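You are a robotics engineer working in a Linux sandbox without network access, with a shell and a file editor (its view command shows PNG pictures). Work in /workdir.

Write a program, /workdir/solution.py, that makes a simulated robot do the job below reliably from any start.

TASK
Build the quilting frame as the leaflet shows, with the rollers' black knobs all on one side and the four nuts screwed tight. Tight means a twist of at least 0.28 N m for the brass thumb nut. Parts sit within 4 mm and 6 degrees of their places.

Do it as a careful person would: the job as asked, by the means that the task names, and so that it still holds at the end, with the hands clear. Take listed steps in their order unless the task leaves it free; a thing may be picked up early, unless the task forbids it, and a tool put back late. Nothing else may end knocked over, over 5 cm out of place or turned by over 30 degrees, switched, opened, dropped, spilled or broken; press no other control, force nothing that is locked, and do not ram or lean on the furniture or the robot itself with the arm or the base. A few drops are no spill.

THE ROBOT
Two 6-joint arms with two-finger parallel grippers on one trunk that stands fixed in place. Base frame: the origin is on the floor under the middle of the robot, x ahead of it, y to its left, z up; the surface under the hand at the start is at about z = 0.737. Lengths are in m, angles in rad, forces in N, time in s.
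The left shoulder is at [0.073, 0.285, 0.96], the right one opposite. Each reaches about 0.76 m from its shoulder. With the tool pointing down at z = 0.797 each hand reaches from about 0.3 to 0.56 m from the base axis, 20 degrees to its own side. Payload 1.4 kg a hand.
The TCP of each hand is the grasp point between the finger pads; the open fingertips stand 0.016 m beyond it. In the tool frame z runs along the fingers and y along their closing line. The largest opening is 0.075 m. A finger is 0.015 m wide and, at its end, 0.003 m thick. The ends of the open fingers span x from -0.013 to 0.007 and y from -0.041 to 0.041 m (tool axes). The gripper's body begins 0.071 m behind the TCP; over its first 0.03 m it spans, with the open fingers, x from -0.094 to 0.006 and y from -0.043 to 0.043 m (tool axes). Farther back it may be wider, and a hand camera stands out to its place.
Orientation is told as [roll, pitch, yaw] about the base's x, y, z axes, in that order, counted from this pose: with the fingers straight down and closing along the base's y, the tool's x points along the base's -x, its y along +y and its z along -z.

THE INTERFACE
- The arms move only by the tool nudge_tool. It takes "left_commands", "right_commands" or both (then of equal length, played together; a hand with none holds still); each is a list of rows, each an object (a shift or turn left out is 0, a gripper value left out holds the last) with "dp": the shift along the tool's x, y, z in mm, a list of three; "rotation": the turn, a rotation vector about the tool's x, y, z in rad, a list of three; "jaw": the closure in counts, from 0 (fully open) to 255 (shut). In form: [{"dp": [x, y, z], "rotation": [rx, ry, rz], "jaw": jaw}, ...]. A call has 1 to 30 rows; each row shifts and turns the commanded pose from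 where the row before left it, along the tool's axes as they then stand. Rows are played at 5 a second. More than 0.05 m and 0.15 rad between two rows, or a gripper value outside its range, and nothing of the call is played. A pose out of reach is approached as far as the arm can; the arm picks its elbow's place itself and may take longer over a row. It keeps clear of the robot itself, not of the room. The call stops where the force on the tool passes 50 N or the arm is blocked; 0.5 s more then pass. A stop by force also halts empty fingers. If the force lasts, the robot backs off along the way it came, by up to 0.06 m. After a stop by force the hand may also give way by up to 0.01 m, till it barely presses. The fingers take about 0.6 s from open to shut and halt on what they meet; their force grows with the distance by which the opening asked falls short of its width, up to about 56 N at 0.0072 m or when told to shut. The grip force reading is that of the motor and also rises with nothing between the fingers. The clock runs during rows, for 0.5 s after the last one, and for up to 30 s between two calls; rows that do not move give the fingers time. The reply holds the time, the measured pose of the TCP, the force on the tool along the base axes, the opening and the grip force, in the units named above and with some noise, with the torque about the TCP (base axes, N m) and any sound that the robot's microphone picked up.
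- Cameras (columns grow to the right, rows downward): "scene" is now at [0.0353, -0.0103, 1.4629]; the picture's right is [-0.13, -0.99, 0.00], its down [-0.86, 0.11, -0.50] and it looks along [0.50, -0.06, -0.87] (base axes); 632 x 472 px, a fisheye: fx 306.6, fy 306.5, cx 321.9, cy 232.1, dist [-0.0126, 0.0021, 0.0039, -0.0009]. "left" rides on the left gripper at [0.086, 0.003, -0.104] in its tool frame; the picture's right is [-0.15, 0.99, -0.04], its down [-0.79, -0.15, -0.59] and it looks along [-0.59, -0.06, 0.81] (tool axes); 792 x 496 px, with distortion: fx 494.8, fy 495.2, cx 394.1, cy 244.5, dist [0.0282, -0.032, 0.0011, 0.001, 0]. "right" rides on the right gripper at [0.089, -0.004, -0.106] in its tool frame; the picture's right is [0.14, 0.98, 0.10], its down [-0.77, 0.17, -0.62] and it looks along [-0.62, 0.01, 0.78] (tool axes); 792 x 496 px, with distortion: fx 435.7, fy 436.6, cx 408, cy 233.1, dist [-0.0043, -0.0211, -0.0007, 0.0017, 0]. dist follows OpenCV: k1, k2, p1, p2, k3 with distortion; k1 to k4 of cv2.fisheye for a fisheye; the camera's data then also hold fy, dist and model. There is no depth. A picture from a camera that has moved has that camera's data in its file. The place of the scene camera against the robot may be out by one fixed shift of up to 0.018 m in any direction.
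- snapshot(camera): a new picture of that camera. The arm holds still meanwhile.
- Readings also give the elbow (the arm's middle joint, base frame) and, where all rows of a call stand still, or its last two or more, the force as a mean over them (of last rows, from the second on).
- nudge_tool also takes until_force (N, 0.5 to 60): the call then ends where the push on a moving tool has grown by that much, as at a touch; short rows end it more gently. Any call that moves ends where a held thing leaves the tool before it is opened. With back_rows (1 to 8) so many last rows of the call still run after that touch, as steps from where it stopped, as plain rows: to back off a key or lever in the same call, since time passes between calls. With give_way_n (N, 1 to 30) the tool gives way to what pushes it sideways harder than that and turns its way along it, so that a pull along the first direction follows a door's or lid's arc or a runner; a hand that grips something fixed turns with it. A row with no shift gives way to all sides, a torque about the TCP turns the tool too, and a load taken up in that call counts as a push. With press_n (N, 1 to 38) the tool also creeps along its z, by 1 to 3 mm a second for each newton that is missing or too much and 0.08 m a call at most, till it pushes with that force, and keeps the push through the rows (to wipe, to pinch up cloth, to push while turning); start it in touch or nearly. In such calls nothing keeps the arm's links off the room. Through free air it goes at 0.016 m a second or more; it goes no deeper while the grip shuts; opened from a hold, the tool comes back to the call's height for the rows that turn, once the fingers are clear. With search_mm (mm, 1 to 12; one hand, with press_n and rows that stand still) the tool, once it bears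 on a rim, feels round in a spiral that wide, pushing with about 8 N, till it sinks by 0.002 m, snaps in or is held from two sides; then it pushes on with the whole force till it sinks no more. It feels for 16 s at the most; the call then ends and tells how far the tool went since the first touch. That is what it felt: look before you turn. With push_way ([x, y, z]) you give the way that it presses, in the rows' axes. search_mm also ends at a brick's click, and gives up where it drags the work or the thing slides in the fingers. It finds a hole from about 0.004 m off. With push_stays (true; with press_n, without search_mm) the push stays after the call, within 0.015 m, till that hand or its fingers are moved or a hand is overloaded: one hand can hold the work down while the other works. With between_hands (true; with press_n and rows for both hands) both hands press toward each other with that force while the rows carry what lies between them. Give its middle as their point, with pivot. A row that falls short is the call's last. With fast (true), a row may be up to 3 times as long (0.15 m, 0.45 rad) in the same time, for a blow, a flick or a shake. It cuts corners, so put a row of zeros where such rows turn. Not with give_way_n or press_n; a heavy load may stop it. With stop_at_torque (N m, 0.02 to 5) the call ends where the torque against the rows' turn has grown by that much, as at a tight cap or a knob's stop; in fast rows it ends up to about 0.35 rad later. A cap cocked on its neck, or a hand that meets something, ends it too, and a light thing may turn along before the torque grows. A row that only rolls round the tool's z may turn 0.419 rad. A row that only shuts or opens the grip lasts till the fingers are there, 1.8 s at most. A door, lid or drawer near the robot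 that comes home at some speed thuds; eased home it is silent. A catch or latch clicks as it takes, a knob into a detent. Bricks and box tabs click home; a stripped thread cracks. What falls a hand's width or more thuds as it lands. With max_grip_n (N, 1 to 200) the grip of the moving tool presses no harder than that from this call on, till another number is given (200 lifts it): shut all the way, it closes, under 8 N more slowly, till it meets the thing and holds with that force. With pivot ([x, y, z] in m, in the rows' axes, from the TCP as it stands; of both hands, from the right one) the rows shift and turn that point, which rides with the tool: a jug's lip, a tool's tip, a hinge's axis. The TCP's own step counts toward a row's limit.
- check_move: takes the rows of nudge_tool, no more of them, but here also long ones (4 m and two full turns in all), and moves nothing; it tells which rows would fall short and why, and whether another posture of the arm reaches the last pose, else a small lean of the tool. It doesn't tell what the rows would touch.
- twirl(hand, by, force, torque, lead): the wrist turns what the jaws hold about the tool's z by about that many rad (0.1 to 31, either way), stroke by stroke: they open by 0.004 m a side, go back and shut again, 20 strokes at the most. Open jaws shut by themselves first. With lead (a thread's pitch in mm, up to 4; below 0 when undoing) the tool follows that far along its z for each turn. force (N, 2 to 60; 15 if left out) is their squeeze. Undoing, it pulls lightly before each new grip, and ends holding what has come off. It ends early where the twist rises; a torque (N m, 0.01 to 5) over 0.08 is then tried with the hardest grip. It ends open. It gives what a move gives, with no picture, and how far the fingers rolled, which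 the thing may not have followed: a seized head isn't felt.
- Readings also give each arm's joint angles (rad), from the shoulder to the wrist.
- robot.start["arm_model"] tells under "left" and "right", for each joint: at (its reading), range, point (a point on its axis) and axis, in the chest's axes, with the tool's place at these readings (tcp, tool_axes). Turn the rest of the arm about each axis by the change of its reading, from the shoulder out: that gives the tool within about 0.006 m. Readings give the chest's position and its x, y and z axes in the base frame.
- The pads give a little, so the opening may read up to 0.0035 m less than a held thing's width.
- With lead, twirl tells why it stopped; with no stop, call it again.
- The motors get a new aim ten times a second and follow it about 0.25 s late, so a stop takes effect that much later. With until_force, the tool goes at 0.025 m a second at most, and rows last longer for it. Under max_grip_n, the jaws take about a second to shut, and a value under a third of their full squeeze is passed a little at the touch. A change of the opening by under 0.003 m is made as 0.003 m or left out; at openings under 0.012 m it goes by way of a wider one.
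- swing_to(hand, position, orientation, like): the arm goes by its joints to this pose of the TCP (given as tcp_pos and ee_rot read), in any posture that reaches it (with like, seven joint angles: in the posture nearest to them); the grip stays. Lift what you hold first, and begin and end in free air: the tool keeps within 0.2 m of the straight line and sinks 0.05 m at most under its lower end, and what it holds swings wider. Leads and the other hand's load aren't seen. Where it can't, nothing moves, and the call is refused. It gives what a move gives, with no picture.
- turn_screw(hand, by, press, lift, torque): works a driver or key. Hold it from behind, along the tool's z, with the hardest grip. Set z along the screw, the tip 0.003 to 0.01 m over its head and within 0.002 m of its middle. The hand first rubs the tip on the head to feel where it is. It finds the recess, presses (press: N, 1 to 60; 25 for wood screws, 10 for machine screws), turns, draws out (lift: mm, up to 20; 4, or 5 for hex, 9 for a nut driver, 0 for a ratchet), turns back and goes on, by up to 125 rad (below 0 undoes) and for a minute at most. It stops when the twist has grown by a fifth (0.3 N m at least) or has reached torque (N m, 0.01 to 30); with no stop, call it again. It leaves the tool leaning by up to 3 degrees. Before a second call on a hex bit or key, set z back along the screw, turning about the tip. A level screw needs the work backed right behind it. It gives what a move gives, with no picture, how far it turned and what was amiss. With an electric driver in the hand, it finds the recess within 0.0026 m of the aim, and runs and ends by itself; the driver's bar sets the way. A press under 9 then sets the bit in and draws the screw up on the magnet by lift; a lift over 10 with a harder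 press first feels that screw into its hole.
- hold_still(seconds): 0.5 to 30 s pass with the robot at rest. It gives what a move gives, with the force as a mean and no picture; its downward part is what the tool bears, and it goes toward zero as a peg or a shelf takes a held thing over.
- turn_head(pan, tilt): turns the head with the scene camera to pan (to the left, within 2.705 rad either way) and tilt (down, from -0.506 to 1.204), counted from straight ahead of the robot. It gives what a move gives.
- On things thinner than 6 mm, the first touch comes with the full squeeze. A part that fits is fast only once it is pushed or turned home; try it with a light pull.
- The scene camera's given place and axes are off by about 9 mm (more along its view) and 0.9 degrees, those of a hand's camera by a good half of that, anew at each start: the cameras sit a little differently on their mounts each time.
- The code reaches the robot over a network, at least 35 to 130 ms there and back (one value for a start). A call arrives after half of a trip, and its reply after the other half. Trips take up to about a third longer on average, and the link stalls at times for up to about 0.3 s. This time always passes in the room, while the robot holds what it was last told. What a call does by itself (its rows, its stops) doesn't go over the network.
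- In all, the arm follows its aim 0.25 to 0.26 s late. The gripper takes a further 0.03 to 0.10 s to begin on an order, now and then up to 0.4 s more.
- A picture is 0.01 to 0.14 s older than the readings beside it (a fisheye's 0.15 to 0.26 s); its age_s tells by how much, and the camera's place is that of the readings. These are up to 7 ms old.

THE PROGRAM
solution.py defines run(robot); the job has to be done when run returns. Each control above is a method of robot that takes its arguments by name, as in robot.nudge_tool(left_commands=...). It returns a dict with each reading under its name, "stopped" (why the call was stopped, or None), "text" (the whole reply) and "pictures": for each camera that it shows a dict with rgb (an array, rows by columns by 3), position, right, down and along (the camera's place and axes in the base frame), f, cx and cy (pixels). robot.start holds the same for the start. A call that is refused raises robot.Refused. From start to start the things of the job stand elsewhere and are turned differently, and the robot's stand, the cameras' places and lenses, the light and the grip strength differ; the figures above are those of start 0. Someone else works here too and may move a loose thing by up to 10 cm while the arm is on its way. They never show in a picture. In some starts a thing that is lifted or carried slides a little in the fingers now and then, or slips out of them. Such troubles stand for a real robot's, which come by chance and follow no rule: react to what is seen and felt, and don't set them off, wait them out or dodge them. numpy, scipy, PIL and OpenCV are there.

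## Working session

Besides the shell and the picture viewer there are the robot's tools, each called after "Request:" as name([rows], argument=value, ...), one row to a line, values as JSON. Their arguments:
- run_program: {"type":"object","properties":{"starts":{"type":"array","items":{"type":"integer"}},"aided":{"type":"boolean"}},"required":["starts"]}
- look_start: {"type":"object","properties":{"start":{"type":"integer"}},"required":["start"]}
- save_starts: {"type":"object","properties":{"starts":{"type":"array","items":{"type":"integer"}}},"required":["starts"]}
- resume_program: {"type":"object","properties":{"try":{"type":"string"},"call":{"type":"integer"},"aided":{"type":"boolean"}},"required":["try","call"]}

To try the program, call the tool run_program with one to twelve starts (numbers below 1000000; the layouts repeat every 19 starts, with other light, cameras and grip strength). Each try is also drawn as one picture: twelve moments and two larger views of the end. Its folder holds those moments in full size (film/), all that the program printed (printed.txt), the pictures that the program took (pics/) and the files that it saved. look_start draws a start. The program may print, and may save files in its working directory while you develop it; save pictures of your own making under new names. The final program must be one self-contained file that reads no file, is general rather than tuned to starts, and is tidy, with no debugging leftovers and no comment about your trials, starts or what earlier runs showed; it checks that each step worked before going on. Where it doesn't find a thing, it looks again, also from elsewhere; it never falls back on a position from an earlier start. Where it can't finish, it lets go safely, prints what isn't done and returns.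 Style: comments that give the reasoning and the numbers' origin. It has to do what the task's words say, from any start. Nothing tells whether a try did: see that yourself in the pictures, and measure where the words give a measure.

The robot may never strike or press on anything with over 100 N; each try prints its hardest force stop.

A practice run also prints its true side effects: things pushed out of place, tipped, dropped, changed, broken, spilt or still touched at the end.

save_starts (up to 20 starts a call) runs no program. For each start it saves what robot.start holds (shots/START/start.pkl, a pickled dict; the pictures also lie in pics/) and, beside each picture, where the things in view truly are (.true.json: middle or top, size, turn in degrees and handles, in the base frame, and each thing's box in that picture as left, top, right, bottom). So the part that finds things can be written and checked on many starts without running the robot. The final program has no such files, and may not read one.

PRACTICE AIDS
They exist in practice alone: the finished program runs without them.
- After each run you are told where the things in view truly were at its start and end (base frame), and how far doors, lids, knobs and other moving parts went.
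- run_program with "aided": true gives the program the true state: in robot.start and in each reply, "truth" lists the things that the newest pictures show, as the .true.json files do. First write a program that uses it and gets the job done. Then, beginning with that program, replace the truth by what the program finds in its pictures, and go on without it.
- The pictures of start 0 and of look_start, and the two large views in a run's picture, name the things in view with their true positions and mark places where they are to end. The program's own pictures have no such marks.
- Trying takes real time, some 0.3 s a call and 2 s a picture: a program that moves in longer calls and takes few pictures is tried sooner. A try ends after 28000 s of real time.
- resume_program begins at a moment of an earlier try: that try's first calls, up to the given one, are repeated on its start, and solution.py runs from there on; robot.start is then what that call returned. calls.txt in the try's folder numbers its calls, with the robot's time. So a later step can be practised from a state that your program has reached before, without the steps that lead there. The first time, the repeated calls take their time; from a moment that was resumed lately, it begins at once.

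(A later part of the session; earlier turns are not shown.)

```bash
cd /workdir && cat src/f_plan.py
```

```text
# ------------------------------------------------------------------------------------------
# Clearance
# ------------------------------------------------------------------------------------------
def skin(corners, spacing):
    """Points all over the faces of a block."""
    C = np.reshape(corners, (2, 2, 2, 3))
    weights = []
    for axis in range(3):
        count = int(norm(np.diff(C, axis=axis), axis=3).max() / spacing) + 2
        weights.append(np.linspace([1, 0], [0, 1], count))
    grid = np.einsum('ia,jb,kc,abcx->ijkx', *weights, C)
    outer = np.ones(grid.shape[:3], bool)
    outer[1:-1, 1:-1, 1:-1] = False
    return grid[outer]


def hand_balls(arm):
    """The shut hand as balls: middles, radii, and which way each moves as the jaws open.  The
    radii hold a margin, 2 mm at the fingertips and more farther back, where errors are larger."""
    fingers = [skin(s.corners, (5 + 2 * (i % 3)) * MM) for i, s in enumerate(finger_shapes(0)[:6])]
    palm = skin(box([-44, 0, -72], [102, 86, 20], UNKNOWN).corners, 9 * MM)
    balls = [[-44, 0, z, 36 if z > -170 else 55] for z in range(-100, -261, -20)]   # motors
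    balls += [[x, arm.side * x / 15, -120, 7] for x in range(-10, 81, 10)]          # camera's stalk
    balls += [[90, arm.side * 6, -121, 13], [*apply(arm.camera, [0, 0, -.015]) / MM, 9]]
    balls = np.array(balls) * MM
    points = np.vstack([*fingers, palm, balls[:, :3]])
    radii = np.r_[np.zeros(len(points) - len(balls)), balls[:, 3]]
    sides = np.concatenate([np.full(len(f), 1 if i > 2 else -1) for i, f in enumerate(fingers)])
    return (points, radii + 2 * MM + .03 * norm(points - EZ * FINGER_TIP * MM, axis=1),
            np.r_[sides, np.zeros(len(points) - len(sides))])


SKINS = {kind: np.vstack([skin(box(s.middle / MM, 2 * s.half / MM, UNKNOWN).corners, 10 * MM)
                          for s in solids if s.material != HOLE])
         for kind, solids in SHAPES.items() if kind != 'board'}


def box_distance(points, middle, half, axis=None):
    """Signed distance to a box, or to the cylinder about one of its axes."""
    d = abs(points - middle)
    if axis is None:
        d = d - half
    else:
        d = np.c_[d[:, axis] - half[axis], np.hypot(d[:, axis - 1], d[:, axis - 2]) - half[axis - 1]]
    return np.sqrt((d.clip(0) ** 2).sum(1)) + d.max(1).clip(None, 0)


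def segment_distance(points, a, b):
    share = np.clip((points - a) @ (b - a) / ((b - a) @ (b - a)), 0, 1)
    return norm(points - a - share[:, None] * (b - a), axis=1)


# ------------------------------------------------------------------------------------------
# Planning
# ------------------------------------------------------------------------------------------
FAR = .04            # clearances beyond this make no difference
NUT_OPENING = .042   # leaves 8 mm on each side of a nut while the hand swings back


class Grip:
    """The tool's pose on a part, the width between the pads, and the opening to come with."""

    def __init__(self, relative, width, opening, cost):
        self.relative, self.width, self.opening, self.cost = relative, width, opening, cost


class Place:
    """Where a part can be put: on a parent, entered from so many mm above.  A part that is set
    down on an edge then falls over to its landing."""

    def __init__(self, kind, parent, relative, entry=0, supports=(), landing=None):
        self.kind, self.parent, self.relative = kind, parent, relative
        self.entry, self.supports, self.landing = entry, supports, landing or self
        self.part, self.tight = None, False

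    @property
    def done(self):
        return self.tight if self.kind == 'nut' else self.part is not None


def symmetries(kind):
    """The turns of a part about its origin that make no difference to the frame."""
    round_about = np.arange(24) * 15 * DEG
    vectors = dict(leg=np.outer(round_about[::6], EZ), rail=[0 * EZ, np.pi * EZ],
                   keeper=[0 * EZ, np.pi * EZ, np.pi * EX, np.pi * EY],
                   roller=np.outer(round_about, EX), nut=np.outer(round_about, EZ))[kind]
    return [pose(turn(v)) for v in vectors]


def pinches(kind):
    """Where pads can take a part: closing line, middle (mm), width, room to add, and cost."""
    angles = np.arange(12) * 15 * DEG
    if kind == 'leg':
        return ([(way, [0, 0, z], LEG_SIDE, 22, (66 - z) / 100) for way in (EX, EY) for z in (66, 60, 52)]
                + [(turn(a * EZ) @ EX, [0, 0, LEG_BODY + 22], 7.5, 24, 1.0) for a in angles])
    if kind == 'roller':
        return [(turn(a * EX) @ EY, [x, 0, 0], ROLLER_DIAMETER, 13, abs(x - 8) / 60)
                for a in angles for x in (-32, 8, 48)]
    if kind == 'nut':
        return ([(turn(a * EZ) @ EX, [0, 0, 0], NUT_DIAMETER, 18, 0) for a in angles]
                + [(EZ, [0, 0, 0], NUT_HEIGHT, 18, 1.0)])
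    height = RAIL_HEIGHT if kind == 'rail' else KEEPER_HEIGHT
    found = [(way, [x, 0, 0], width, room, (x / 40) ** 2 + 6 / room - .3) for x in (-55, -21, 0, 21, 55)
             for way, width in ((EY, BAR_WIDTH), (EZ, height)) for room in (20, 9)]
    if kind == 'rail':  # by a tooth, the fingers in two notches: for a rail that lies far and crosswise
        found += [(EX, [x, 0, 0], NOTCH_PITCH - NOTCH_WIDTH, 9, 1.5) for x in (-21, 21)]
    return found


class Planner:
    """Chooses arms, grips and ways so that all is in reach and nothing gets touched."""

    def __init__(self, world):
        self.world = world
        self.balls = {arm: hand_balls(arm) for arm in world.arms}

    def gap(self, points, radii, skip=()):
        """Least distance from some balls to the parts, the table, the leaflet and the robot's deck."""
        w = self.world
        local = apply(inverse(w.board.pose), points)
        d = np.minimum.reduce([
            local[:, 2] + BOARD_SIZE[2] * w.mm,
            box_distance(local, [.55, 0, 0], [.3, .45, .26]),           # the leaflet stands in here
            box_distance(points, [0, 0, .82], [.165, .44, .03]) - .02,  # the robot keeps 2 cm off it
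            box_distance(points, [-.04, 0, 1], [.06, .06, .6], 2)])     # the head's mast
        gap = min(FAR, (d - radii).min())
        radii = np.broadcast_to(radii, len(points))
        for body in w.known():
            if body in skip or isinstance(body.parent, Arm):
                continue
            local = apply(inverse(body.pose), points) / w.scale
            near = box_distance(local, *body.bounds) * w.scale - radii < gap
            for solid in body.solids if near.any() else ():
                if solid.material != HOLE:
                    d = box_distance(local[near], solid.middle, solid.half, solid.axis)
                    gap = min(gap, (d * w.scale - radii[near]).min())
        return gap

    def hand_gap(self, arm, q, M, opening, skip=(), load=None):
        """Clearance of a hand at M and of its load, from all things and both arms."""
        points, radii, sides = self.balls[arm]
        points = points + np.outer(sides * opening / 2, EY)
        outer = (points[:, 2] > -.09) | (points[:, 0] > 0)  # all but the wrist itself
        if load:
            carried = apply(load.relative, SKINS[load.kind] * self.world.scale)
            points, radii = np.vstack([points, carried]), np.r_[radii, np.zeros(len(carried))]
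            outer = np.r_[outer, np.ones(len(carried), bool)]
        points = apply(M, points)
        gap = self.gap(points, radii, skip)
        other = self.world.other(arm)
        own, far = arm.chain(q)[1], other.chain(other.q)[1]
        limbs = [(own[1] - .1 * EZ, own[1], .07), (own[1], own[2], .055), (far[1] - .1 * EZ, far[2], .07),
                 (far[2], far[3], .07), (far[4], other.pose[:3, 3], .08),
                 (far[5], apply(other.pose, other.camera[:3, 3]), .04)]
        return min(gap, *((segment_distance(points[outer], a, b) - radii[outer]).min() - r for a, b, r in limbs))

    def strain(self, arm, M, rise, margin=.07):
        """Cost of working at M for the joints, with room to rise; infinite if out of reach."""
        if M[2, 2] > -.2 or arm.room(arm.solve(shifted(M, .03 * unit(arm.points[1] - M[:3, 3])))) < -.15:
            return np.inf
        room = arm.room(arm.reach(M))
        if room > 0 and rise:
            room = min(room, arm.room(arm.reach(shifted(M, rise * EZ))) + .03)
        return (max(0, .3 - room) / .2) ** 2 if room > margin else np.inf

    def crowding(self, arm, M, opening, rise, skip=(), slack=0.0):
        """Cost of the nearness of things at M and above; infinite if something is in the way."""
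        q = arm.reach(M)
        gaps = [self.hand_gap(arm, q, shifted(M, h * EZ), opening, skip) for h in (0, .006, rise / 2, rise, .05)]
        if min(gaps) < -slack:
            return np.inf
        # What lies under the fingertips is always near, so judge by the gaps higher up.
        return .6 * max(0, 1 - gaps[1] / .006) + .6 * max(0, 1 - gaps[-1] / .02)

    def grips(self, kind, M):
        """All grips worth trying on a part that lies at M."""
        mm, found = self.world.mm, []
        corners = np.vstack([s.corners for s in SHAPES[kind]]) * self.world.scale
        for way, middle, width, room, cost in pinches(kind):
            middle, down = np.array(middle) * mm, -M[2, :3]
            lean = abs(down @ way)
            if lean > (.9 if kind == 'roller' else .6):
                continue
            down = unit(down - (down @ way) * way)
            # The fingertips end 3 mm short of the part's underside, or of a notch's floor.
            extent = (corners - middle) * ([0, 1, 1] if kind in ('rail', 'keeper', 'roller') else 1)
            floor = (NOTCH_DEPTH - RAIL_HEIGHT / 2) * mm if way is EX and kind == 'rail' else (extent @ down).max()
            depth = min(floor - 3 * MM, 9 * MM if kind == 'roller' else FINGER_TIP * MM)
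            for y, tilt in itertools.product((way, -way), np.arange(-30, 76, 7.5) * DEG):
                z = turn(-y * tilt) @ down
                x = np.cross(y, z)
                lowest = FINGER_TIP * (z @ down) + max(FINGER_FRONT * (x @ down), -3 * (x @ down))
                # The pad's middle over the stretch that meets the part goes onto the part's middle.
                pad = 2 * MM * x + max(0, FINGER_TIP * MM - 2 * MM - depth) * z
                p = middle - pad + (pad @ down + depth - lowest * MM) * down
                # A tilt of about 15 degrees lets the camera see a whole bar, and under a nut.
                found.append(Grip(pose(np.c_[x, y, z], p), width * mm, width * mm + room * MM,
                                  cost + (tilt - 15 * DEG) ** 2 + lean ** 2))
        return found

    def goals(self, place):
        M = self.world.where(place)
        return [M @ S for S in symmetries(place.kind)]

    def transfer(self, part, place, at=None, limit=np.inf):
        """The cheapest (cost, arm, grip) that takes a part to a place in one grip, or None.
        at: plan as if the part lay there."""
        actual, part.pose = part.pose, part.pose if at is None else at
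        rise, options, memo = place.entry * self.world.mm + .012, [], {}

        def once(function, arm, M, *more):
            key = (function.__name__, arm.side, (M.round(3) + 0.0).tobytes(), *more)
            if key not in memo:
                memo[key] = function(arm, M, *more)
            return memo[key]

        goals = self.goals(place)
        for arm, grip in itertools.product(self.world.arms, self.grips(part.kind, part.pose)):
            cost = grip.cost + self.strain(arm, part.pose @ grip.relative, .025)
            for goal in goals if cost < limit else ():
                M = goal @ grip.relative
                options.append((cost + once(self.strain, arm, M, rise) + (1 + M[2, 2]) / 2, arm, grip, goal))
        best = None
        for cost, arm, grip, goal in sorted(options, key=lambda option: option[0]):
            if cost >= limit:
                break
            cost += once(self.crowding, arm, part.pose @ grip.relative, grip.opening, .025)
            if cost < limit:
                cost += once(self.crowding, arm, goal @ grip.relative, grip.opening, rise, (part,))
            if cost < limit:
                limit, best = cost, (cost, arm, grip)
        part.pose = actual
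        return best

    def best_turn(self, arm, place, opening):
        """Which of its symmetries suits the part in a hand best at a place; None if none does."""
        M, rise = self.world.where(place), place.entry * self.world.mm + .012
        grip, best = inverse(arm.held.relative), (np.inf, None)
        for S in symmetries(place.kind):
            cost = self.strain(arm, M @ S @ grip, rise, .03) + np.arccos(-(M @ S @ grip)[2, 2]) ** 2
            if cost < best[0]:
                cost += self.crowding(arm, M @ S @ grip, opening, rise, slack=.005)
            if cost < best[0]:
                best = cost, S
        return best[1]

    def free_spots(self, part, arms, roll, short=0.0):
        """Places on the mat or the base to lay a part down, the handiest for these arms first.
        It is to lie rolled by an angle about its x axis, and may be let go short of that."""
        w, spots = self.world, []

        def place(M, landing=None):
            relative = inverse(w.board.pose) @ M
            return Place(part.kind, w.board, pose(relative[:3, :3], relative[:3, 3] / w.scale), landing=landing)

        yaws = np.arange(-150, 181, 30) if roll or short else [0] if part.kind == 'nut' else np.arange(-60, 91, 30)
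        for x, y, yaw in itertools.product(np.arange(-.13, .14, .026), np.arange(-.35, .26, .025), yaws):
            M = w.on(w.board, pose(turn(yaw * DEG * EZ) @ turn(roll * EX), [x, y, 0]))
            ways, along = [M[:2, 3] - arm.foot for arm in arms], M[:2, 2 if part.kind in ('leg', 'nut') else 0]
            spots.append((sum(((norm(way) - .42) / .12) ** 2 + 1 - (unit(way) @ along) ** 2 for way in ways), M))
        tried = []
        for _, M in sorted(spots, key=lambda spot: spot[0]):
            M = w.rest(part.kind, M)
            around = apply(M, SKINS[part.kind] * w.scale)
            if any(norm(difference(M, N) * [1, 1, 1, .06, .06, .06]) < .05 for N in tried):
                continue
            if np.ptp(w.floors(around)) < MM and self.gap(around + .012 * EZ, 0, (part,)) > .0115:
                tried.append(M)
                # On its edge a part is let go 6 mm high, which the lower finger needs to open.
                tipped = shifted(w.rest(part.kind, M @ pose(turn(short * EX))), .006 * EZ)
                yield place(tipped, place(M)) if short else place(M)

    def relay(self, part, place, spots, limit):
        """The cheapest (cost, arm, grip, spot) to pass a part on by way of some spot, or None.
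        A spot from which it takes yet more steps is dear, the more so the less upright."""
        best = None
        for spot in spots:
            first = self.transfer(part, spot, limit=limit)
            if first:
                lies = self.world.where(spot.landing)
                second = self.transfer(part, place, lies, limit - first[0]) or [20 - 10 * lies[2, 2]]
                if first[0] + second[0] < limit:
                    limit = first[0] + second[0]
                    best = (limit, *first[1:], spot)
                if second[0] < .7:
                    break
        return best

    def strokes(self, nut, seat):
        """How to turn a nut down to its seat: arm, tilt, and the yaws at which a stroke begins and
        ends.  Far studs take a tilted hand, which keeps the elbow bent enough to steer well."""
        best = (-np.inf, None)
        for arm, tilt in itertools.product(self.world.arms, np.arange(10, 56, 5) * DEG):
            out, run = seat[:2, 3] - arm.foot, []
            for yaw in np.arctan2(out[1], out[0]) + np.arange(-100, 101, 5) * DEG:
                M = self.nut_grip(seat, yaw, tilt)
                strain = self.strain(arm, M, .012)
                if strain > 1.2 or self.hand_gap(arm, arm.reach(M), M, NUT_OPENING, (nut,)) < 0:
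                    run = []
                    continue
                run = [(start, max(worst, strain)) for start, worst in run] + [(yaw, strain)]
                for start, worst in run[:-8]:
                    merit = np.log(yaw - start) - .6 * worst - .3 * tilt
                    if merit > best[0]:
                        best = merit, (arm, tilt, yaw, start)
        if best[1] is None:
            raise Trouble('no hand can turn a nut on this stud')
        return best[1]

    def nut_grip(self, nut_pose, yaw, tilt):
        """The fingertips' lowest corners 3.5 mm above a nut's underside, beside its axis."""
        M = tool_pose([0, 0, 0], yaw, tilt)
        pad, corner = apply(M, [PADS, np.array([FINGER_FRONT, 0, FINGER_TIP]) * MM])
        bottom = nut_pose[:3, 3] - EZ * NUT_HEIGHT / 2 * self.world.mm
        return shifted(M, bottom - [pad[0], pad[1], corner[2] - 3.5 * MM])

    def way(self, arm, goal):
        """Joint readings that lead to a true pose clear of everything: up, across and down, no
        higher than needed, so that a part that slips has less far to fall."""
        ends = [arm.q, arm.reach(goal, .02)]
        if ends[1] is None:
            raise Trouble(f'the {arm.name} arm does not reach {goal[:3, 3].round(3)}')
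        poses = [arm.true_pose(q) for q in ends]
        least = min(0, *(self.hand_gap(arm, q, M, arm.opening, load=arm.held) for q, M in zip(ends, poses)))
        best = (-np.inf, None)
        for height, inward in itertools.product((0, .1, .14, .18, .22, .27, .33), (0, .07)):
            corners = [self.raised(arm, q, M, self.world.board.pose[2, 3] + height, inward * bool(height))
                       for q, M in zip(ends, poses)]
            path, worst = self.eased(arm, [ends[0], *corners, ends[1]]), 0
            for q in path:
                M = arm.true_pose(q)
                gap = self.hand_gap(arm, q, M, arm.opening, load=arm.held)
                # The arm cuts corners at speed: 25 mm to spare, less only near the ends.
                spare = min(.025, *(.25 * norm(difference(M, end) * [1, 1, 1, .15, .15, .15]) for end in poses))
                worst = min(worst, gap + .004 - spare) if gap > least - .003 else -np.inf
                if worst <= best[0]:
                    break
            if worst > best[0]:
                best = worst, path
            if worst >= 0:
                break
        if best[1] is None:
            raise Trouble(f'no free way for the {arm.name} arm')
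        return best[1]

    @staticmethod
    def raised(arm, q, M, height, inward):
        """The posture with the tool lifted to a height; by the shoulder alone if out of reach."""
        out = np.r_[M[:2, 3] - arm.foot, 0]
        rise = max(0, height - M[2, 3])
        lifted = arm.reach(shifted(M, rise * EZ - inward * unit(out) * np.sign(norm(out) - .38)))
        return q - np.eye(6)[1] * min(rise / norm(out), q[1]) if lifted is None else lifted

    @staticmethod
    def eased(arm, corners):
        """Rows through some postures, at most about 28 mm apart and shorter toward each end."""
        path = []
        for a, b in zip(corners, corners[1:]):
            length = max(norm(arm.chain(a)[0][:3, 3] - arm.chain(b)[0][:3, 3]), .25 * abs(b - a).max())
            count = int(np.ceil(length / .018))
            path += [a + (b - a) * (1 - np.cos(np.pi * (i + 1) / count)) / 2 for i in range(count)]
        return path or [corners[-1]]
```

```bash
cd /workdir && sed -n 1,300p src/g_job.py
```

```text
def frame_places(base):
    """The leaflet's steps.  Within a step the far places come first: the hand then never has
    to reach over what it has built."""
    def place(kind, x, y, z, entry, supports=(), yaw=0.0):
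        return Place(kind, base, flat(np.array([x, y, z]) * MM, yaw), entry, supports)

    sides, rail_top = (SOCKET_Y, -SOCKET_Y), LEG_BODY + RAIL_HEIGHT
    legs = [place('leg', x, y, 0, TENON) for x in (SOCKET_X, -SOCKET_X) for y in sides]
    rails = [place('rail', 0, y, LEG_BODY + RAIL_HEIGHT / 2, STUD, legs[i::2]) for i, y in enumerate(sides)]
    rollers = [place('roller', k * NOTCH_PITCH, 0, rail_top - NOTCH_DEPTH + AXLE / 2, 19, rails, -np.pi / 2)
               for k in (1, 0, -1)]
    keepers = [place('keeper', 0, y, rail_top + KEEPER_HEIGHT / 2, STUD - RAIL_HEIGHT, legs[i::2])
               for i, y in enumerate(sides)]
    nuts = [place('nut', *leg.relative[:2, 3] / MM, LEG_BODY + STUD + NUT_HEIGHT / 2 - NUT_ENTRY, NUT_ENTRY, [leg])
            for leg in legs]
    return legs + rails + rollers + keepers + nuts


SLIP = np.array([5 * MM, .7 * MM, 5 * MM, 1.5 * DEG, 6 * DEG, 1.5 * DEG])  # between the pads
SHOVE = spread(8, 0, 0, 4)                                               # along the mat
# How many degrees short of lying upright, or on its side, a part may be let go and still fall
# that way: some 15 to 20 less than its section's tipping angle.
SHORT_OF_FLAT = dict(keeper=[38], rail=[22, 32], nut=[25, 10])
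TWIST = .4  # N m: the 0.28 that is asked, and enough to spare for the reading's error


class Screwing:
    """Turns a nut with the fingers: the hand swings round the stud, opens and swings back.
    The robot's own twirl would need the hand upright, which the far studs do not allow."""

    def __init__(self, world, planner, place):
        self.world, self.planner, self.place, self.nut = world, planner, place, place.part
        self.arm, self.tilt, self.first, self.last = planner.strokes(self.nut, self.seat())
        self.middle = self.yaw = (self.first + self.last) / 2
        self.unseen = np.inf  # how far the nut has been turned since the last picture

    def seat(self):
        way = STUD - NUT_ENTRY - RAIL_HEIGHT - KEEPER_HEIGHT
        return shifted(self.world.where(self.place), -way * self.world.mm * EZ)

    def gap(self):
        return (self.nut.pose - self.seat())[2, 3]

    def hold(self, yaw):
        return self.planner.nut_grip(self.nut.pose, yaw, self.tilt)

    def swing(self, yaw, force=None):
        """Round the stud to a yaw; returns the torque that is read about the vertical."""
        yaws = np.linspace(self.yaw, yaw, int(abs(yaw - self.yaw) / .125) + 2)[1:]
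        path = [self.arm.reach(self.hold(y), .01) for y in yaws]
        if any(q is None for q in path):
            raise Trouble('a nut has got out of reach')
        self.arm.follow(path, force)
        self.yaw = yaw
        return self.arm.value('moment')[2]

    def grasp(self, yaw, force):
        w, arm = self.world, self.arm
        self.swing(yaw)
        for _ in range(3):
            if self.unseen > 150 * DEG:
                w.loosen(w.base, spread(.4, 0, 0, .1))  # it creeps on the mat
                w.look(arm)
                self.unseen = 0.0
            arm.settle(self.hold(yaw), PADS, (1.8, 1.8, 1.8, 40, 40, 80), tries=3)
            arm.jaws(0, force)
            if -.004 < arm.opening - NUT_DIAMETER * w.mm < .002:
                return
            arm.jaws(NUT_OPENING)
            self.unseen = np.inf
        raise Trouble('the grip missed a nut on its stud')

    def stroke(self, push):
        """The gentle grip lets the pads slide before they drag the frame, and at the seat."""
        self.grasp(self.first, 12)
        self.swing(self.last, -push * EZ)
        self.arm.jaws(NUT_OPENING)
        self.unseen += self.first - self.last
        sunk = PITCH * MM * (self.first - self.last) / (2 * np.pi)
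        self.nut.relative = shifted(self.nut.relative, -EZ * np.clip(self.gap(), 0, sunk))
        self.world.loosen(self.nut, spread(0, .4 * sunk / MM, 0, 0))
        self.world.refresh()
        return sunk

    def tighten(self, force):
        """A short, firm stroke in steps of 5 degrees, each of which adds about 0.07 N m.  Returns
        the twist reached: the torque read, less the joints' friction as felt with open jaws."""
        yaws = self.middle + np.arange(25, -26, -5) * DEG
        yaws = yaws[(yaws < self.first + DEG) & (yaws > self.last - DEG)]
        self.swing(yaws[0])
        friction = np.median([self.swing(yaw) for yaw in yaws[2::2]])
        self.unseen = np.inf
        self.grasp(yaws[0], force)
        twists = [0.0]
        for yaw in yaws[1:]:
            twists.append(self.swing(yaw, 0 * EZ) - friction)
            if sorted(twists)[-2] > TWIST:  # twice, as one reading may be a stray
                break
        print('      twist', force, round(friction, 2), np.round(twists, 2).tolist(), 'gap', round(self.gap() * 1000, 1))
        self.arm.follow([self.arm.q], 0 * EZ)
        self.arm.jaws(NUT_OPENING)
        return sorted(twists)[-2]

    def drive(self):
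        """Down to the seat, then tight."""
        left = self.gap()
        for i in itertools.count():
            seated = self.gap() < .3 * MM or left < -1.5 * MM
            left -= self.stroke(3 if i < 2 else 1)  # a push of 3 N starts the thread
            print('      stroke', i, round(self.gap() * 1000, 1), round(left * 1000, 1))
            if seated:
                break
        for force in (40, 200, 200):
            twist = self.tighten(force)
            if twist > TWIST:
                break
            if twist < TWIST / 3:  # not at the seat yet
                for _ in range(int(np.pi / (self.first - self.last)) + 1):
                    self.stroke(1)
        if twist < TWIST - .05:
            raise Trouble(f'a nut took a twist of only {twist:.2f} N m')
        if self.gap() > .002:
            raise Trouble('a nut is stuck above its seat')


class Builder:
    """The job itself.  Each step looks before it acts, and checks what came of it."""

    def __init__(self, robot):
        self.link = Link(robot)
        self.world = World(self.link)
        self.finder, self.planner = Finder(self.world), Planner(self.world)
        self.places = frame_places(self.world.base)
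        self.grip = self.watcher = None

    # --- getting about
    def park(self, arm):
        """Out to the side, where the arm hides nothing from the head camera.  Not with a part,
        which would fall to the floor if it slipped there."""
        w, goal = self.world, tool_pose([.25, .5 * arm.side, .99], .8 * arm.side)
        if not arm.held and norm(arm.pose[:3, 3] - goal[:3, 3]) > .04:
            blind = w.board.relative is None  # at the start the hands are above everything
            arm.follow(self.planner.eased(arm, [arm.q, arm.reach(goal)]) if blind else self.planner.way(arm, goal))
            w.refresh()

    def travel(self, arm, goal):
        self.watcher = None
        self.world.refresh()
        self.park(self.world.other(arm))
        arm.follow(self.planner.way(arm, goal))
        self.world.refresh()

    def rise(self, arm, height, step=.008):
        """Straight up; where the arm is too short for that, up and back along the fingers."""
        start = arm.true_pose(arm.q)
        for share in (0, .3, .7):
            path = arm.line(shifted(start, height * unit(EZ - share * 3 * start[:3, 2])), step)
            if path:
                break
        arm.follow(path or self.planner.eased(arm, [arm.q, self.planner.raised(arm, arm.q, start, start[2, 3] + height, 0)]))
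        self.world.refresh()

    def sight(self, point, stances):
        """Bring a hand to the best of some stances (cost, arm, yaw from its heading, tilt, camera's
        height over the board) that shows a point below the fingertips.  Returns its arm, or None."""
        w, options = self.world, []
        for cost, arm, yaw, tilt, height in stances:
            out = point[:2] - arm.foot
            M = tool_pose(0 * EZ, np.arctan2(out[1], out[0]) + yaw, tilt)
            ray = M[:3, :3] @ [-.44, 0, .9]
            eye = point + ray / ray[2] * (w.board.pose[2, 3] + height - point[2])
            M = shifted(M, eye - apply(M, arm.camera[:3, 3]))
            hidden = cast(w.known() + [DECK], eye, [point - eye])[0][0] < .88
            options.append((cost + self.planner.strain(arm, M, 0) + 2 * hidden, arm, M))
        for cost, arm, M in sorted(options, key=lambda option: option[0]):
            if cost < np.inf:
                self.park(w.other(arm))
                if self.planner.hand_gap(arm, arm.reach(M), M, .075) > .02:
                    self.travel(arm, M)
                    if arm.opening < .07:
                        arm.jaws(.075)
                    return arm
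        return None

    def view(self, point, suspects=None, swing=0.0, arms=None):
        """Look down at a point with a free hand's camera; with the head's if none gets there."""
        arm = self.sight(point, [((yaw - swing) ** 2 / 2 + tilt + 2 * norm(point[:2] - arm.foot), arm, yaw, tilt, .32)
                                 for arm in arms or self.world.arms if not arm.held
                                 for yaw in np.arange(-1.2, 1.3, .4) for tilt in (-.15, .1, .35)])
        return self.world.look(arm, suspects) if arm else self.overview(suspects)

    def watch(self, holder):
        """A hand's own camera cannot tell how a long part has swung toward it between the pads.
        So let the other hand look along the closing line; returns its arm, or None."""
        arm, point = self.world.other(holder), holder.held.pose[:3, 3]
        out, line = point[:2] - arm.foot, holder.pose[:2, 1] * np.sign(holder.pose[1, 1] * holder.side)
        best = np.arctan2(line[1], line[0]) - np.arctan2(out[1], out[0])
        return self.sight(point, [(2 * off ** 2 + 4 * height + tilt, arm, best + off, tilt, height)
                                  for off in np.arange(-.9, 1, .15) for tilt in (.4, .55, .7) for height in (.2, .24, .28)])

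    def overview(self, suspects=None):
        for arm in self.world.arms:
            self.park(arm)
        return self.world.look(None, suspects)

    # --- finding
    def survey(self):
        """Find the board, then what stands in its holders, then the loose parts."""
        w = self.world
        for arm in w.arms:
            self.park(arm)
        for pan, tilt in ((0, 1.05), (.3, .95), (-.3, .95), (0, 1.2)):
            self.link.call('turn_head', pan=pan, tilt=tilt)
            picture = w.snapshot()
            if self.finder.board(picture):
                break
        else:
            raise Trouble('the project board is not to be seen')
        for k, leg in enumerate(b for b in w.bodies if b.kind == 'leg'):
            hole = np.array([(k - 1.5) * RACK_PITCH, RACK_Y, RACK_HEIGHT]) * MM
            w.put(leg, w.board, w.on(w.board, flat(hole)), spread(.6, .3, .2, 2))
        for arm, y in itertools.product(w.arms[::-1], (.1, .33)):
            picture = self.view(apply(w.board.pose, [0, y * arm.side, 0]), arms=[arm])
        for k, roller in enumerate(b for b in w.bodies if b.kind == 'roller'):
            notch = np.array([CRADLE_X, CRADLE_Y + (k - 1) * CRADLE_PITCH, CRADLE_AXIS]) * MM
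            self.finder.choose(picture, roller, [w.on(w.board, flat(notch, yaw)) for yaw in (0, np.pi)],
                               np.array([3, .5, .3, 0, 0, 3]) * 1e-3, GOOD_MATCH)
        self.seek(('keeper', 'rail', 'nut'), 1)

    def loose(self, kind):
        return [b for b in self.world.known(kind) if all(place.part is not b for place in self.places)]

    def seek(self, kinds, spare, swing=0.0):
        """The head camera is too coarse to tell how a part lies: it only shows where to look
        with a hand.  spare: how many spots to try beyond the number of parts that are missing."""
        w, picture = self.world, self.overview()
        for kind, spots in [(kind, self.finder.proposals(picture, kind)) for kind in kinds]:
            tried, count = [], len(w.missing(kind)) + spare
            for point, _ in spots:
                fresh = all(norm(point - other) > .06 for other in tried) and not self.finder.explained(point)
                if fresh and w.missing(kind) and len(tried) < count:
                    self.finder.parts(self.view(point, swing=swing))
                    tried.append(point)

    def search(self, kind):
        """Look till a part of this kind is at hand: where the head camera suggests, then all
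        over the work area, beginning where one was last seen or else behind the leg rack."""
        w = self.world
        last = next((b.pose[:2, 3] for b in w.missing(kind) if b.pose[2, 3]), apply(w.board.pose, [0, -.48, 0])[:2])
        spots = apply(w.board.pose, [[x, y, 0] for x in (0, -.18, .16) for y in np.arange(-.48, .5, .16)])
        spots = sorted([np.r_[last, spots[0, 2]], *spots], key=lambda spot: norm(spot[:2] - last))
        if w.missing(kind):
            self.seek([kind], 1)
        for swing, count in ((0, 1), (.7, 1), (-.7, len(spots)), (.4, len(spots))):
            if not self.loose(kind):
                self.seek([kind], 3, swing)
            for spot in spots[:count]:
                if not self.loose(kind):
                    self.finder.parts(self.view(spot, swing=swing))

    def confirm(self, part, seek):
        """Raise unless a part showed in the last picture, or does from elsewhere within seek of
        where it is believed; it then counts as missing."""
        if part.match < GOOD_MATCH:
            self.view(part.pose[:3, 3], {self.world.base: SHOVE, part: seek}, swing=.4)
        if part.match < GOOD_MATCH - .05 and part.seen > 8:
            self.world.forget(part)
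            raise Trouble(f'a {part.kind} is not where it was expected')

    # --- taking and putting
    def choose(self, place):
        """Which part to take how, and where to: its place, or a spot for a change of grip."""
        w, planner = self.world, self.planner
        self.search(place.kind)
        goal = w.where(place)[:3, 3]
        parts = sorted(self.loose(place.kind), key=lambda b: norm(b.pose[:3, 3] - goal))
        if not parts:
            raise Trouble(f'no {place.kind} is to be seen')
        for arm in w.arms:
            self.park(arm)
        best = (np.inf,)
        for part in parts:
            # A part that lies farther off is better kept for a place nearer to it.
            detour = 4 * (norm(part.pose[:3, 3] - goal) - norm(parts[0].pose[:3, 3] - goal))
            plan = planner.transfer(part, place, limit=best[0] - detour) if best[0] > .5 else None
            if plan:
                best = (plan[0] + detour, *plan[1:], place, part)
        for part in parts:
            if best[0] > 2:
                plan = planner.relay(part, place, self.relay_spots(part, place), best[0] - 1)
                best = (*plan, part) if plan else best
        if len(best) == 1:
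            raise Trouble(f'no way to get a {place.kind} to its place')
        return best[1:]

    def relay_spots(self, part, place):
        """Where a part can wait for a new grip: a leg in a free socket, a keeper bar on the rollers,
        anything on the mat.  What lies on a wrong face is also tipped over by a quarter turn."""
        w, spots = self.world, []
        upward = abs(part.pose[2, 2]) if part.kind == 'keeper' else 1 if part.kind == 'roller' else part.pose[2, 2]
```

```bash
cd /workdir && sed -n 300,570p src/g_job.py; cat dev/mock.py dev/dry.py
```

```text
        upward = abs(part.pose[2, 2]) if part.kind == 'keeper' else 1 if part.kind == 'roller' else part.pose[2, 2]
        roll = np.arccos(round(.7 * upward))
        if part.kind == 'leg':
            spots += [Place('leg', w.base, p.relative, p.entry) for p in self.places[3::-1] if not p.part and p is not place]
        if part.kind == 'keeper':
            height = LEG_BODY + RAIL_HEIGHT - NOTCH_DEPTH + (AXLE + ROLLER_DIAMETER + KEEPER_HEIGHT) / 2
            spots.append(Place('keeper', w.base, flat([0, 0, height * MM])))
        ways = [] if part.kind == 'leg' and not roll else [(roll, 0)]
        if roll and part.kind != 'leg':
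            ways.insert(0, (roll - np.pi / 2, SHORT_OF_FLAT[part.kind][int(roll > 2)] * DEG))
        arms = [min(w.arms, key=lambda arm: norm(arm.foot - M[:2, 3])) for M in (part.pose, w.where(place))]
        for way in ways:
            spots += itertools.islice(self.planner.free_spots(part, arms[:1] if way[1] else arms, *way), 24 if roll else 10)
        return spots

    def take(self, part, arm, grip):
        w = self.world

        def above(height):
            return shifted(part.pose @ grip.relative, height * EZ)

        arm.jaws(grip.opening)
        self.travel(arm, above(.04))
        for height in (.016, .004):
            before = part.pose
            w.look(arm, {w.base: SHOVE, part: SHOVE})
            if part.match < GOOD_MATCH - .05 and part.seen > 8:
                w.forget(part)
                raise Trouble(f'a {part.kind} is no longer where it was')
            if norm(difference(part.pose, before) * [1, 1, 1, 0, 0, .06]) > .008:
                raise Trouble(f'a {part.kind} has moved')
            if self.planner.hand_gap(arm, arm.q, above(0), grip.opening) < -.002:
                raise Trouble(f'there is less room round a {part.kind} than it seemed')
            arm.move(above(height), .007)
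        narrow = grip.opening - grip.width < .012
        miss = arm.settle(above(0), PADS, (1, 1, 1, 25, 25, 25) if narrow else (1.6, 1.6, 1, 25, 25, 25), tries=4)
        if norm(miss[:3]) > .005:
            raise Trouble(f'the hand does not get to a {part.kind}')
        # Shut gently first, so that the part is centred and not flicked away.
        arm.jaws(0, 12)
        arm.jaws(0)
        if not -.004 < arm.opening - grip.width < .002:
            arm.jaws(grip.opening)
            w.forget(part)
            raise Trouble(f'the grip missed a {part.kind}')
        w.refresh()
        w.put(part, arm, self.squared(arm, part, grip), np.array([.8, .4, .8, 8, 14, 8]) * 1e-3)
        arm.held, self.grip = part, grip
        self.rise(arm, .025 + (STUD * w.mm if part.pose[2, 3] > w.base.pose[2, 3] + .06 else 0), .005)
        self.check_grip(arm)

    @staticmethod
    def squared(arm, part, grip):
        """A part's pose once the pads have centred it and turned it square to themselves."""
        relative, planned = inverse(arm.pose) @ part.pose, inverse(grip.relative)
        relative = turned(relative, np.cross(relative[:3, :3] @ grip.relative[:3, 1], EY), 0 * EZ)
        relative[1, 3] = planned[1, 3]
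        return arm.pose @ relative

    def check_grip(self, arm, loaded=False, suspects=None):
        """See how the part sits in the fingers now."""
        if arm.opening < self.grip.width / 2:
            raise Trouble(f'a {arm.held.kind} slipped out of the fingers')
        self.world.loosen(arm.held, SLIP / 12)
        for camera in filter(None, (self.watcher, arm)):
            slips = {} if self.watcher and camera is arm else {arm.held: SLIP}
            self.world.look(camera, {**slips, **(suspects or {})}, loaded and camera is arm)

    def put(self, arm, place):
        """Bring the held part over its place, lower it in, let go and see how it sits."""
        w, part = self.world, arm.held
        S = self.planner.best_turn(arm, place, self.grip.opening)
        if S is None:
            raise Trouble(f'a {part.kind} cannot be put down with this grip')
        entry = place.entry * w.mm

        def above(height):
            return shifted(w.where(place) @ S @ inverse(part.relative), height * EZ)

        self.travel(arm, above(entry + .016))
        if entry and part.kind == 'leg':
            self.watcher = self.watch(arm)
        self.check_grip(arm, suspects={w.base: SHOVE})
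        if entry:
            frame = w.family(w.base)
            if sum((b.match - .4) * b.seen for b in frame) < -3:
                raise Trouble('the base is no longer where it was')
            arm.move(above(entry + .004), .004)
            for _ in range(3):
                self.check_grip(arm)
                tip = apply(part.relative, -EZ * TENON * w.mm * (part.kind == 'leg'))
                before = arm.q
                yaw = dict(leg=20, nut=200).get(part.kind, 8)
                arm.settle(above(entry + .003), tip, (.7, .7, 1.5, 20, 20, yaw), tries=4)
                if before is arm.q:
                    break
        self.lower(arm, above, entry)
        self.let_go(arm, place, S)

    def lower(self, arm, above, entry):
        """Down in stages.  Where the part bears on a rim, a light push and a small spiral with
        some twisting let it find the opening."""
        part, stalls, lowest = arm.held, 0, np.inf

        def height():
            return (arm.true_pose(arm.q) @ part.relative - above(0) @ part.relative)[2, 3]

        while True:
            goal = max(height() - .011, -.003)
            arm.move(above(goal), .004, 0 * EZ)
            print('      lower', round(goal * 1000, 1), round(height() * 1000, 1))
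            if goal > -.003 and height() < goal + .003:
                continue
            if not entry:
                return
            self.check_grip(arm, loaded=True)
            print('      seen', round(height() * 1000, 1))
            stalls += height() > lowest - .003
            lowest = min(lowest, height())
            # What is nearly home falls the rest of the way; a fingertip may be bearing on a roller.
            if height() < (np.clip(entry / 4, .002, .005) if stalls else .0012):
                return
            if stalls == 3:
                self.rise(arm, entry + .012 - height(), .004)
                raise Trouble(f'a {part.kind} does not go in')
            self.wiggle(arm, above(height()), .003 + .0015 * stalls, 3 + 3 * (height() < entry - .004))
            self.world.loosen(self.world.base, spread(.5, 0, 0, .2))
            print('      wiggled', round(height() * 1000, 1))

    @staticmethod
    def wiggle(arm, M, radius, push):
        path, middle = [], (M @ arm.held.relative)[:3, 3]
        for i, share in enumerate([*np.linspace(0, 1, 25), .6, .2, 0]):
            offset = share * radius * turn(i * np.pi / 4 * EZ)[:, 0]
            twist = share * 10 * radius * np.sin(i * 1.2) * EZ
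            path.append(arm.reach(shifted(turned(M, twist, middle), offset), .01))
        arm.follow([q for q in path if q is not None] or [arm.q], -push * EZ)

    def let_go(self, arm, place, S):
        w, part = self.world, arm.held
        arm.follow([arm.q], 0 * EZ)  # takes the load off
        arm.jaws(self.grip.opening)
        arm.held = None
        w.loosen(w.base, spread(1, 0, 0, .4))
        deviations = spread(.6, 1.5, .7, 2 * (part.kind == 'leg')) if place.entry else spread(2, .5, 0, 2)
        w.put(part, place.parent, w.where(place.landing) @ S, deviations)
        if place.landing is not place:  # out from under the part, which lies on the lower finger
            arm.move(shifted(arm.pose, -.03 * arm.pose[:3, 2]), .005)
        self.rise(arm, .035)
        seek = spread(3, 8, 4, 3) if place.entry else SHOVE
        w.look(arm, {w.base: SHOVE, part: seek})
        self.confirm(part, seek)
        if place.entry:
            miss = difference(part.pose, w.where(place) @ S)
            print('      sits', miss * 1000, part.match)
            if norm(miss[:3]) > .0025 or norm(miss[3:5]) > 2.5 * DEG:
                raise Trouble(f'a {part.kind} does not sit right')
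            # Its seat now tells its pose better than a picture does.
            w.put(part, place.parent, w.where(place) @ S,
                  spread(.35, .8 if part.kind == 'nut' else .1, .05, 2 * (part.kind == 'leg')))
        place.part = part

    # --- the steps
    def fill(self, place):
        for _ in range(5):
            arm = next((arm for arm in self.world.arms if arm.held), None)
            if arm:
                self.put(arm, self.fitting(arm, [place]) or self.fitting(arm, self.relay_spots(arm.held, place)) or place)
            else:
                arm, grip, target, part = self.choose(place)
                print('TAKE', part.kind, self.places.index(place), arm.name, target is place, np.arccos(-(part.pose @ grip.relative)[2, 2]) / DEG, grip.width)
                self.take(part, arm, grip)
                self.put(arm, target)
            if place.part:
                return
        raise Trouble(f'a {place.kind} does not get to its place')

    def fitting(self, arm, places):
        """The first of some places at which a hand can put down what it holds."""
        return next((p for p in places if self.planner.best_turn(arm, p, self.grip.opening) is not None), None)

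    def screw(self, place):
        w, nut = self.world, place.part
        for arm in w.arms:
            if norm(arm.pose[:3, 3] - nut.pose[:3, 3]) > .1:
                self.park(arm)
        work = Screwing(w, self.planner, place)
        print('SCREW', work.arm.name, np.array([work.tilt, work.first, work.last]) / DEG, work.gap())
        work.arm.jaws(NUT_OPENING)
        self.travel(work.arm, shifted(work.hold(work.yaw), .02 * EZ))
        w.look(work.arm, {w.base: SHOVE})
        if nut.match < GOOD_MATCH - .1:
            place.part = None
            self.confirm(nut, spread(0, 4, 0, 0))
            place.part = nut
            self.travel(work.arm, shifted(work.hold(work.yaw), .02 * EZ))
            work.arm.jaws(NUT_OPENING)
        work.arm.move(work.hold(work.yaw), .005)
        work.drive()
        place.tight = True
        self.rise(work.arm, .035)

    def recover(self):
        """After trouble: note what has fallen, get the hands clear, and see where the base is."""
        w = self.world
        for arm in w.arms:
            if arm.held and arm.opening < self.grip.width / 2:
                w.forget(arm.held)
                arm.held = None
            if not arm.held and arm.value('grip_force') > 5:  # it stopped while it gripped something
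                arm.jaws(arm.opening + .014)
            w.refresh()
            for _ in range(2):
                if self.planner.hand_gap(arm, arm.q, arm.pose, arm.opening, load=arm.held) < .01:
                    self.rise(arm, .035, .005)
        self.overview({w.base: spread(40, 0, 0, 8)})

    def build(self):
        """Step by step; each place may fail a number of times before the job is given up."""
        failures, troubled = dict.fromkeys(self.places, 0), False
        self.survey()
        while not all(place.done for place in self.places):
            place = next(place for place in self.places if not place.done)
            try:
                if troubled:
                    self.recover()
                (self.screw if place.part else self.fill)(place)
                troubled = False
            except Trouble as trouble:
                failures[place] += 1
                if failures[place] > 7:
                    raise
                print(f'Trying again, as {trouble}.')
                troubled = True

    def withdraw(self, arm):
        """Lay down what a hand still holds, and take it clear of the work."""
        w = self.world
        if arm.held:
            place = next(place for place in self.places if not place.done)
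            spot = self.fitting(arm, self.relay_spots(arm.held, place)[::-1])
            with contextlib.suppress(Trouble):
                self.put(arm, spot or place)
        if arm.held:  # no spot suits its grip: straight down onto whatever is there
            while self.planner.hand_gap(arm, arm.q, arm.pose, arm.opening, load=arm.held) > .006:
                arm.move(shifted(arm.pose, -.006 * EZ))
                w.refresh()
            arm.jaws(self.grip.opening)
            w.put(arm.held, w.board, arm.held.pose, SHOVE)
            arm.held = None
            self.rise(arm, .04)
        self.park(arm)


def run(robot):
    builder = Builder(robot)
    try:
        builder.build()
    except Trouble as trouble:
        print(f'Giving up, as {trouble}.')
    for arm in builder.world.arms:
        try:
            builder.withdraw(arm)
        except Trouble as trouble:
            print(f'The {arm.name} hand may not be clear of the work: {trouble}.')
    left = [f'{place.kind} {"tight" if place.part else "in place"}' for place in builder.places if not place.done]
    print('Not done: ' + ', '.join(left) + '.' if left else 'The frame is built and its four nuts are tight.')
"""A crude offline stand-in for the robot, to catch errors in the program's logic."""
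import sys; sys.path.insert(0,'/workdir/dev')
from dbg import *
import dbg, plantest
RGB={MAT:(70,92,120),TABLE:(190,185,180),DARK:(104,92,80),LIGHT:(165,152,125),BRASS:(150,135,70),STEEL:(170,190,215),CLOTH:(175,195,200),BLACK:(45,50,60),HOLE:(30,28,25),FINGER:(48,55,60),UNKNOWN:(80,80,90)}
RGB=np.array([RGB[i] for i in range(11)],float)
class Mock:
    class Refused(Exception): pass
    def __init__(s,n,drop=()):
        s.w,T,st=plantest.world(n); w=s.w; s.start=st; s.cams=st['pictures']; s.t=0; s.drop=list(drop); s.lifts=0
        for k in ('rail','keeper'):
            for b,t in zip(w.known(k),[t for t in T if NAMES[t['name']]==k]):
                if t['tilt']>45: w.put(b,w.board,w.rest(k,b.pose@pose(turn(np.pi/2*EX))),np.zeros(6))
        s.q={a:a.zero.copy() for a in w.arms}; s.aim={a:a.home.copy() for a in w.arms}; s.open={a:.075 for a in w.arms}; s.mom={a:0 for a in w.arms}
        s.places=frame_places(w.base); s.on={}; s.grab={a:None for a in w.arms}; s.rays={}
    def reply(s,**k):
        r=dict(stopped=None,text='t:',t=s.t,**k)
        for a in s.w.arms:
            M=a.chain(s.q[a])[0]; n=a.name+'_'
            r.update({n+'tcp_pos':M[:3,3],n+'ee_rot':Rotation.from_matrix(M[:3,:3]@DOWN).as_euler('xyz'),n+'contact_force':[0,0,0],n+'moment':[0,0,s.mom[a]],n+'grip_width':s.open[a],n+'grip_force':40*bool(s.grab[a]),n+'joint angles':np.insert(s.q[a],2,0)})
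        return r
    def go(s,a):
        w=s.w; t=a.solve(s.aim[a]); assert t is not None; y0=yaw_of(a.pose)
        lo,hi=(a.lead_terms(s.q[a],k*np.ones(6))@LEADS.ravel() for k in(1,-1))
        q=np.clip(s.q[a],t-lo,t-hi); a.play=np.clip(a.play+(q-a.q)/BACKLASH,-1,1); s.q[a]=a.q=q; w.refresh(); b=s.grab[a]
        if b in s.on:
            d=(y0-yaw_of(a.pose)+np.pi)%(2*np.pi)-np.pi; seat=(LEG_BODY+RAIL_HEIGHT+KEEPER_HEIGHT+NUT_HEIGHT/2)*MM
            if b.relative[2,3]>seat: b.relative=shifted(b.relative,-EZ*d*PITCH*MM/2/np.pi)
            else: s.on[b]=min(s.on[b]+d,s.force/100+.05); s.mom[a]=s.on[b]
        elif b and s.lifts in s.drop and b.pose[2,3]>w.board.pose[2,3]+.09:
            s.drop.remove(s.lifts); s.grab[a]=None; s.open[a]=0; R=turn(EZ*w.rng.uniform(0,6))@turn(ATTITUDES[b.kind][w.rng.integers(len(ATTITUDES[b.kind]))][0])
            w.put(b,w.board,w.rest(b.kind,pose(R,apply(w.base.pose,[0,0,.02]))),np.zeros(6)); print('! dropped',b.kind,b.pose[2,2])
    def jaw(s,a,o):
        w=s.w; b=s.grab[a]; s.t+=1
        if b and o>s.open[a]:
            s.grab[a]=None; s.mom[a]=0
            if b not in s.on:
                p=min((p for p in s.places if p.kind==b.kind),key=lambda p:norm((w.where(p)-b.pose)[:3,3]))
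                if norm((w.where(p)-b.pose)[:3,3])<.007:
                    M=min((w.where(p)@S for S in symmetries(b.kind)),key=lambda M:norm(difference(M,b.pose))); print('   mock: set',difference(b.pose,M)*1000)
                    w.put(b,w.base,M,np.zeros(6))
                    if b.kind=='nut': s.on[b]=0
                else:
                    up=b.pose[:3,:3]@max([*np.eye(3),*-np.eye(3)],key=lambda e:(b.pose[2,:3]@e)/abs(b.bounds[1]@e))
                    M=turned(b.pose,unit(np.cross(up,EZ))*np.arccos(min(1,up[2])),b.pose[:3,3]) if b.kind not in('leg','roller') else b.pose
                    w.put(b,w.board,M if M[2,3]>w.base.pose[2,3]+.06 else w.rest(b.kind,M),np.zeros(6))
        elif not b and o<s.open[a]:
            hit=lambda b:np.min([[cast([b],apply(a.pose,[x*MM,k*s.open[a]/2,z*MM]),[-k*a.pose[:3,1]])[0][0] for x in(-2,2,6) for z in(8,15)] for k in(1,-1)],1)
            for b in sorted(w.known()[2:],key=lambda b:hit(b).sum()):
                d=hit(b)
                if d.sum()<s.open[a]-o:
                    s.grab[a]=b; o=s.open[a]-d.sum()-.001
                    if b not in s.on: w.put(b,a,shifted(b.pose,a.pose[:3,1]*(d[0]-d[1])/2),np.zeros(6)); s.lifts+=1
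                    break
        elif b: return
        s.open[a]=o
    def nudge_tool(s,left_commands=None,right_commands=None,max_grip_n=None,**k):
        if max_grip_n: s.force=min(max_grip_n,56)
        for a,rows in zip(s.w.arms,(left_commands,right_commands)):
            assert rows is None or 0<len(rows)<=30
            for r in rows or ():
                dp,dr=np.array(r.get('dp',[0,0,0]))*MM,r.get('rotation',[0,0,0]); assert norm(dp)<=.05 and norm(dr)<=.15,(dp,dr)
                s.aim[a]=s.aim[a]@pose(turn(dr),dp); s.go(a); s.t+=.2
                if 'jaw' in r: s.jaw(a,.075*(1-r['jaw']/255))
        s.t+=.6; return s.reply()
    def swing_to(s,hand,position,orientation,like):
        a=s.w.arms[hand=='right']; s.aim[a]=pose(Rotation.from_euler('xyz',orientation).as_matrix()@DOWN,position); s.go(a); return s.reply()
    def turn_head(s,pan,tilt): return s.reply()
    def hold_still(s,seconds): return s.reply()
    def snapshot(s,camera):
        w=s.w; d=dict(s.cams[camera]); a=None if camera=='scene' else w.arms[camera=='right']
        if a: M=a.chain(a.q)[0]@a.camera; a.fingers.solids=finger_shapes(s.open[a])
        else: M=pose(turn(EY*1.05)@np.array([[0,0,1],[-1,0,0],[0,-1,0]]),d['position'])
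        d.update(right=M[:3,0],down=M[:3,1],along=M[:3,2],position=M[:3,3]); p=Picture(d,a); w.aim_camera(p); W,H=p.size; scn=w.scenery(p)
        def shade(px):
            _,o,m,n=cast(scn,p.pose[:3,3],p.rays(px)); return RGB[m]*(.62+.38*n[:,2].clip(0)+.08*n[:,0])[:,None]
        g=np.stack(np.meshgrid(np.arange(0,W,4)+1.5,np.arange(0,H,4)+1.5),-1); im=np.float32(shade(g.reshape(-1,2)).reshape(*g.shape[:2],3))
        e=(cv2.dilate(im,np.ones((3,3)))-cv2.erode(im,np.ones((3,3)))).max(2)>6; im=cv2.resize(im,(W,H),interpolation=0); e=cv2.resize(np.uint8(e),(W,H),interpolation=0)>0
        im[e]=shade(np.argwhere(e)[:,::-1]); d['rgb']=np.uint8((cv2.GaussianBlur(im,(0,0),.8)+w.rng.normal(0,1.5,im.shape)).clip(0,255))
        return dict(stopped=None,text='t:',pictures={camera:d})
if __name__=='__main__':
    n=int(sys.argv[1]); d='/tmp/mock%d'%n; os.system('rm -rf %s; mkdir %s'%(d,d)); os.chdir(d)
    m=Mock(n,map(int,sys.argv[2:])); logged(sol.run)(m); print('robot time',m.t)
"""planning only: parts are teleported"""
import sys; sys.path.insert(0,'/workdir/dev')
from dbg import *
import dbg, plantest
def make(s,sign=1):
    w,T,st=plantest.world(s); b=Builder.__new__(Builder); dbg._init(b,w.link.robot); b.world=w; b.planner=Planner(w); b.places=frame_places(w.base)
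    for k in ('rail','keeper'):
        for p,t in zip(w.known(k),[t for t in T if NAMES[t['name']]==k]):
            if t['tilt']>45: w.put(p,w.board,p.pose@pose(turn(sign*np.pi/2*EX)),np.zeros(6))
    plantest.park(w); b.search=b.park=lambda *a:None
    return b,w,T
def dry(b,kinds=None):
    w=b.world; out=''
    for pl in b.places:
        for i in range(5):
            if kinds and pl.kind not in kinds or not b.loose(pl.kind):
                part=min(b.loose(pl.kind) or w.missing(pl.kind),key=lambda p:norm((p.pose-w.where(pl))[:3,3])); w.put(part,w.base,w.where(pl),np.zeros(6)); pl.part=part; break
            t0=time.time()
            try: arm,g,tg,part=b.choose(pl)
            except Trouble: out+=' %s:NONE(%.0fs)'%(pl.kind[:3],time.time()-t0); part=b.loose(pl.kind)[0]; w.put(part,w.base,w.where(pl),np.zeros(6)); pl.part=part; break
            M=part.pose@getattr(g,'approach',g.relative); w.put(part,arm,arm.pose@inverse(g.relative),np.zeros(6)); arm.held=part; S=b.planner.best_turn(arm,tg,g.opening); arm.held=None
            out+=' %s%s:%s/t%d/w%d/r%d'%(pl.kind[:3],'' if tg is pl else '>' if tg.landing is tg else '>>',arm.name[0],np.arccos(-M[2,2])/DEG+.5,g.width*1000,100*arm.room(arm.reach(M)))+('(%.0fs)'%(time.time()-t0))*(time.time()-t0>5)
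            w.put(part,tg.parent,w.where(tg.landing)@S,np.zeros(6))
            if tg is pl: pl.part=part; break
        else: out+=' LOOP'; pl.part=part
    return out
if __name__=='__main__':
    for s in sys.argv[2:]:
        b,w,T=make(abs(int(s)),-1 if s[0]=='-' else 1); print(s,dry(b,sys.argv[1].split(',') if sys.argv[1]!='all' else None),flush=True)
```

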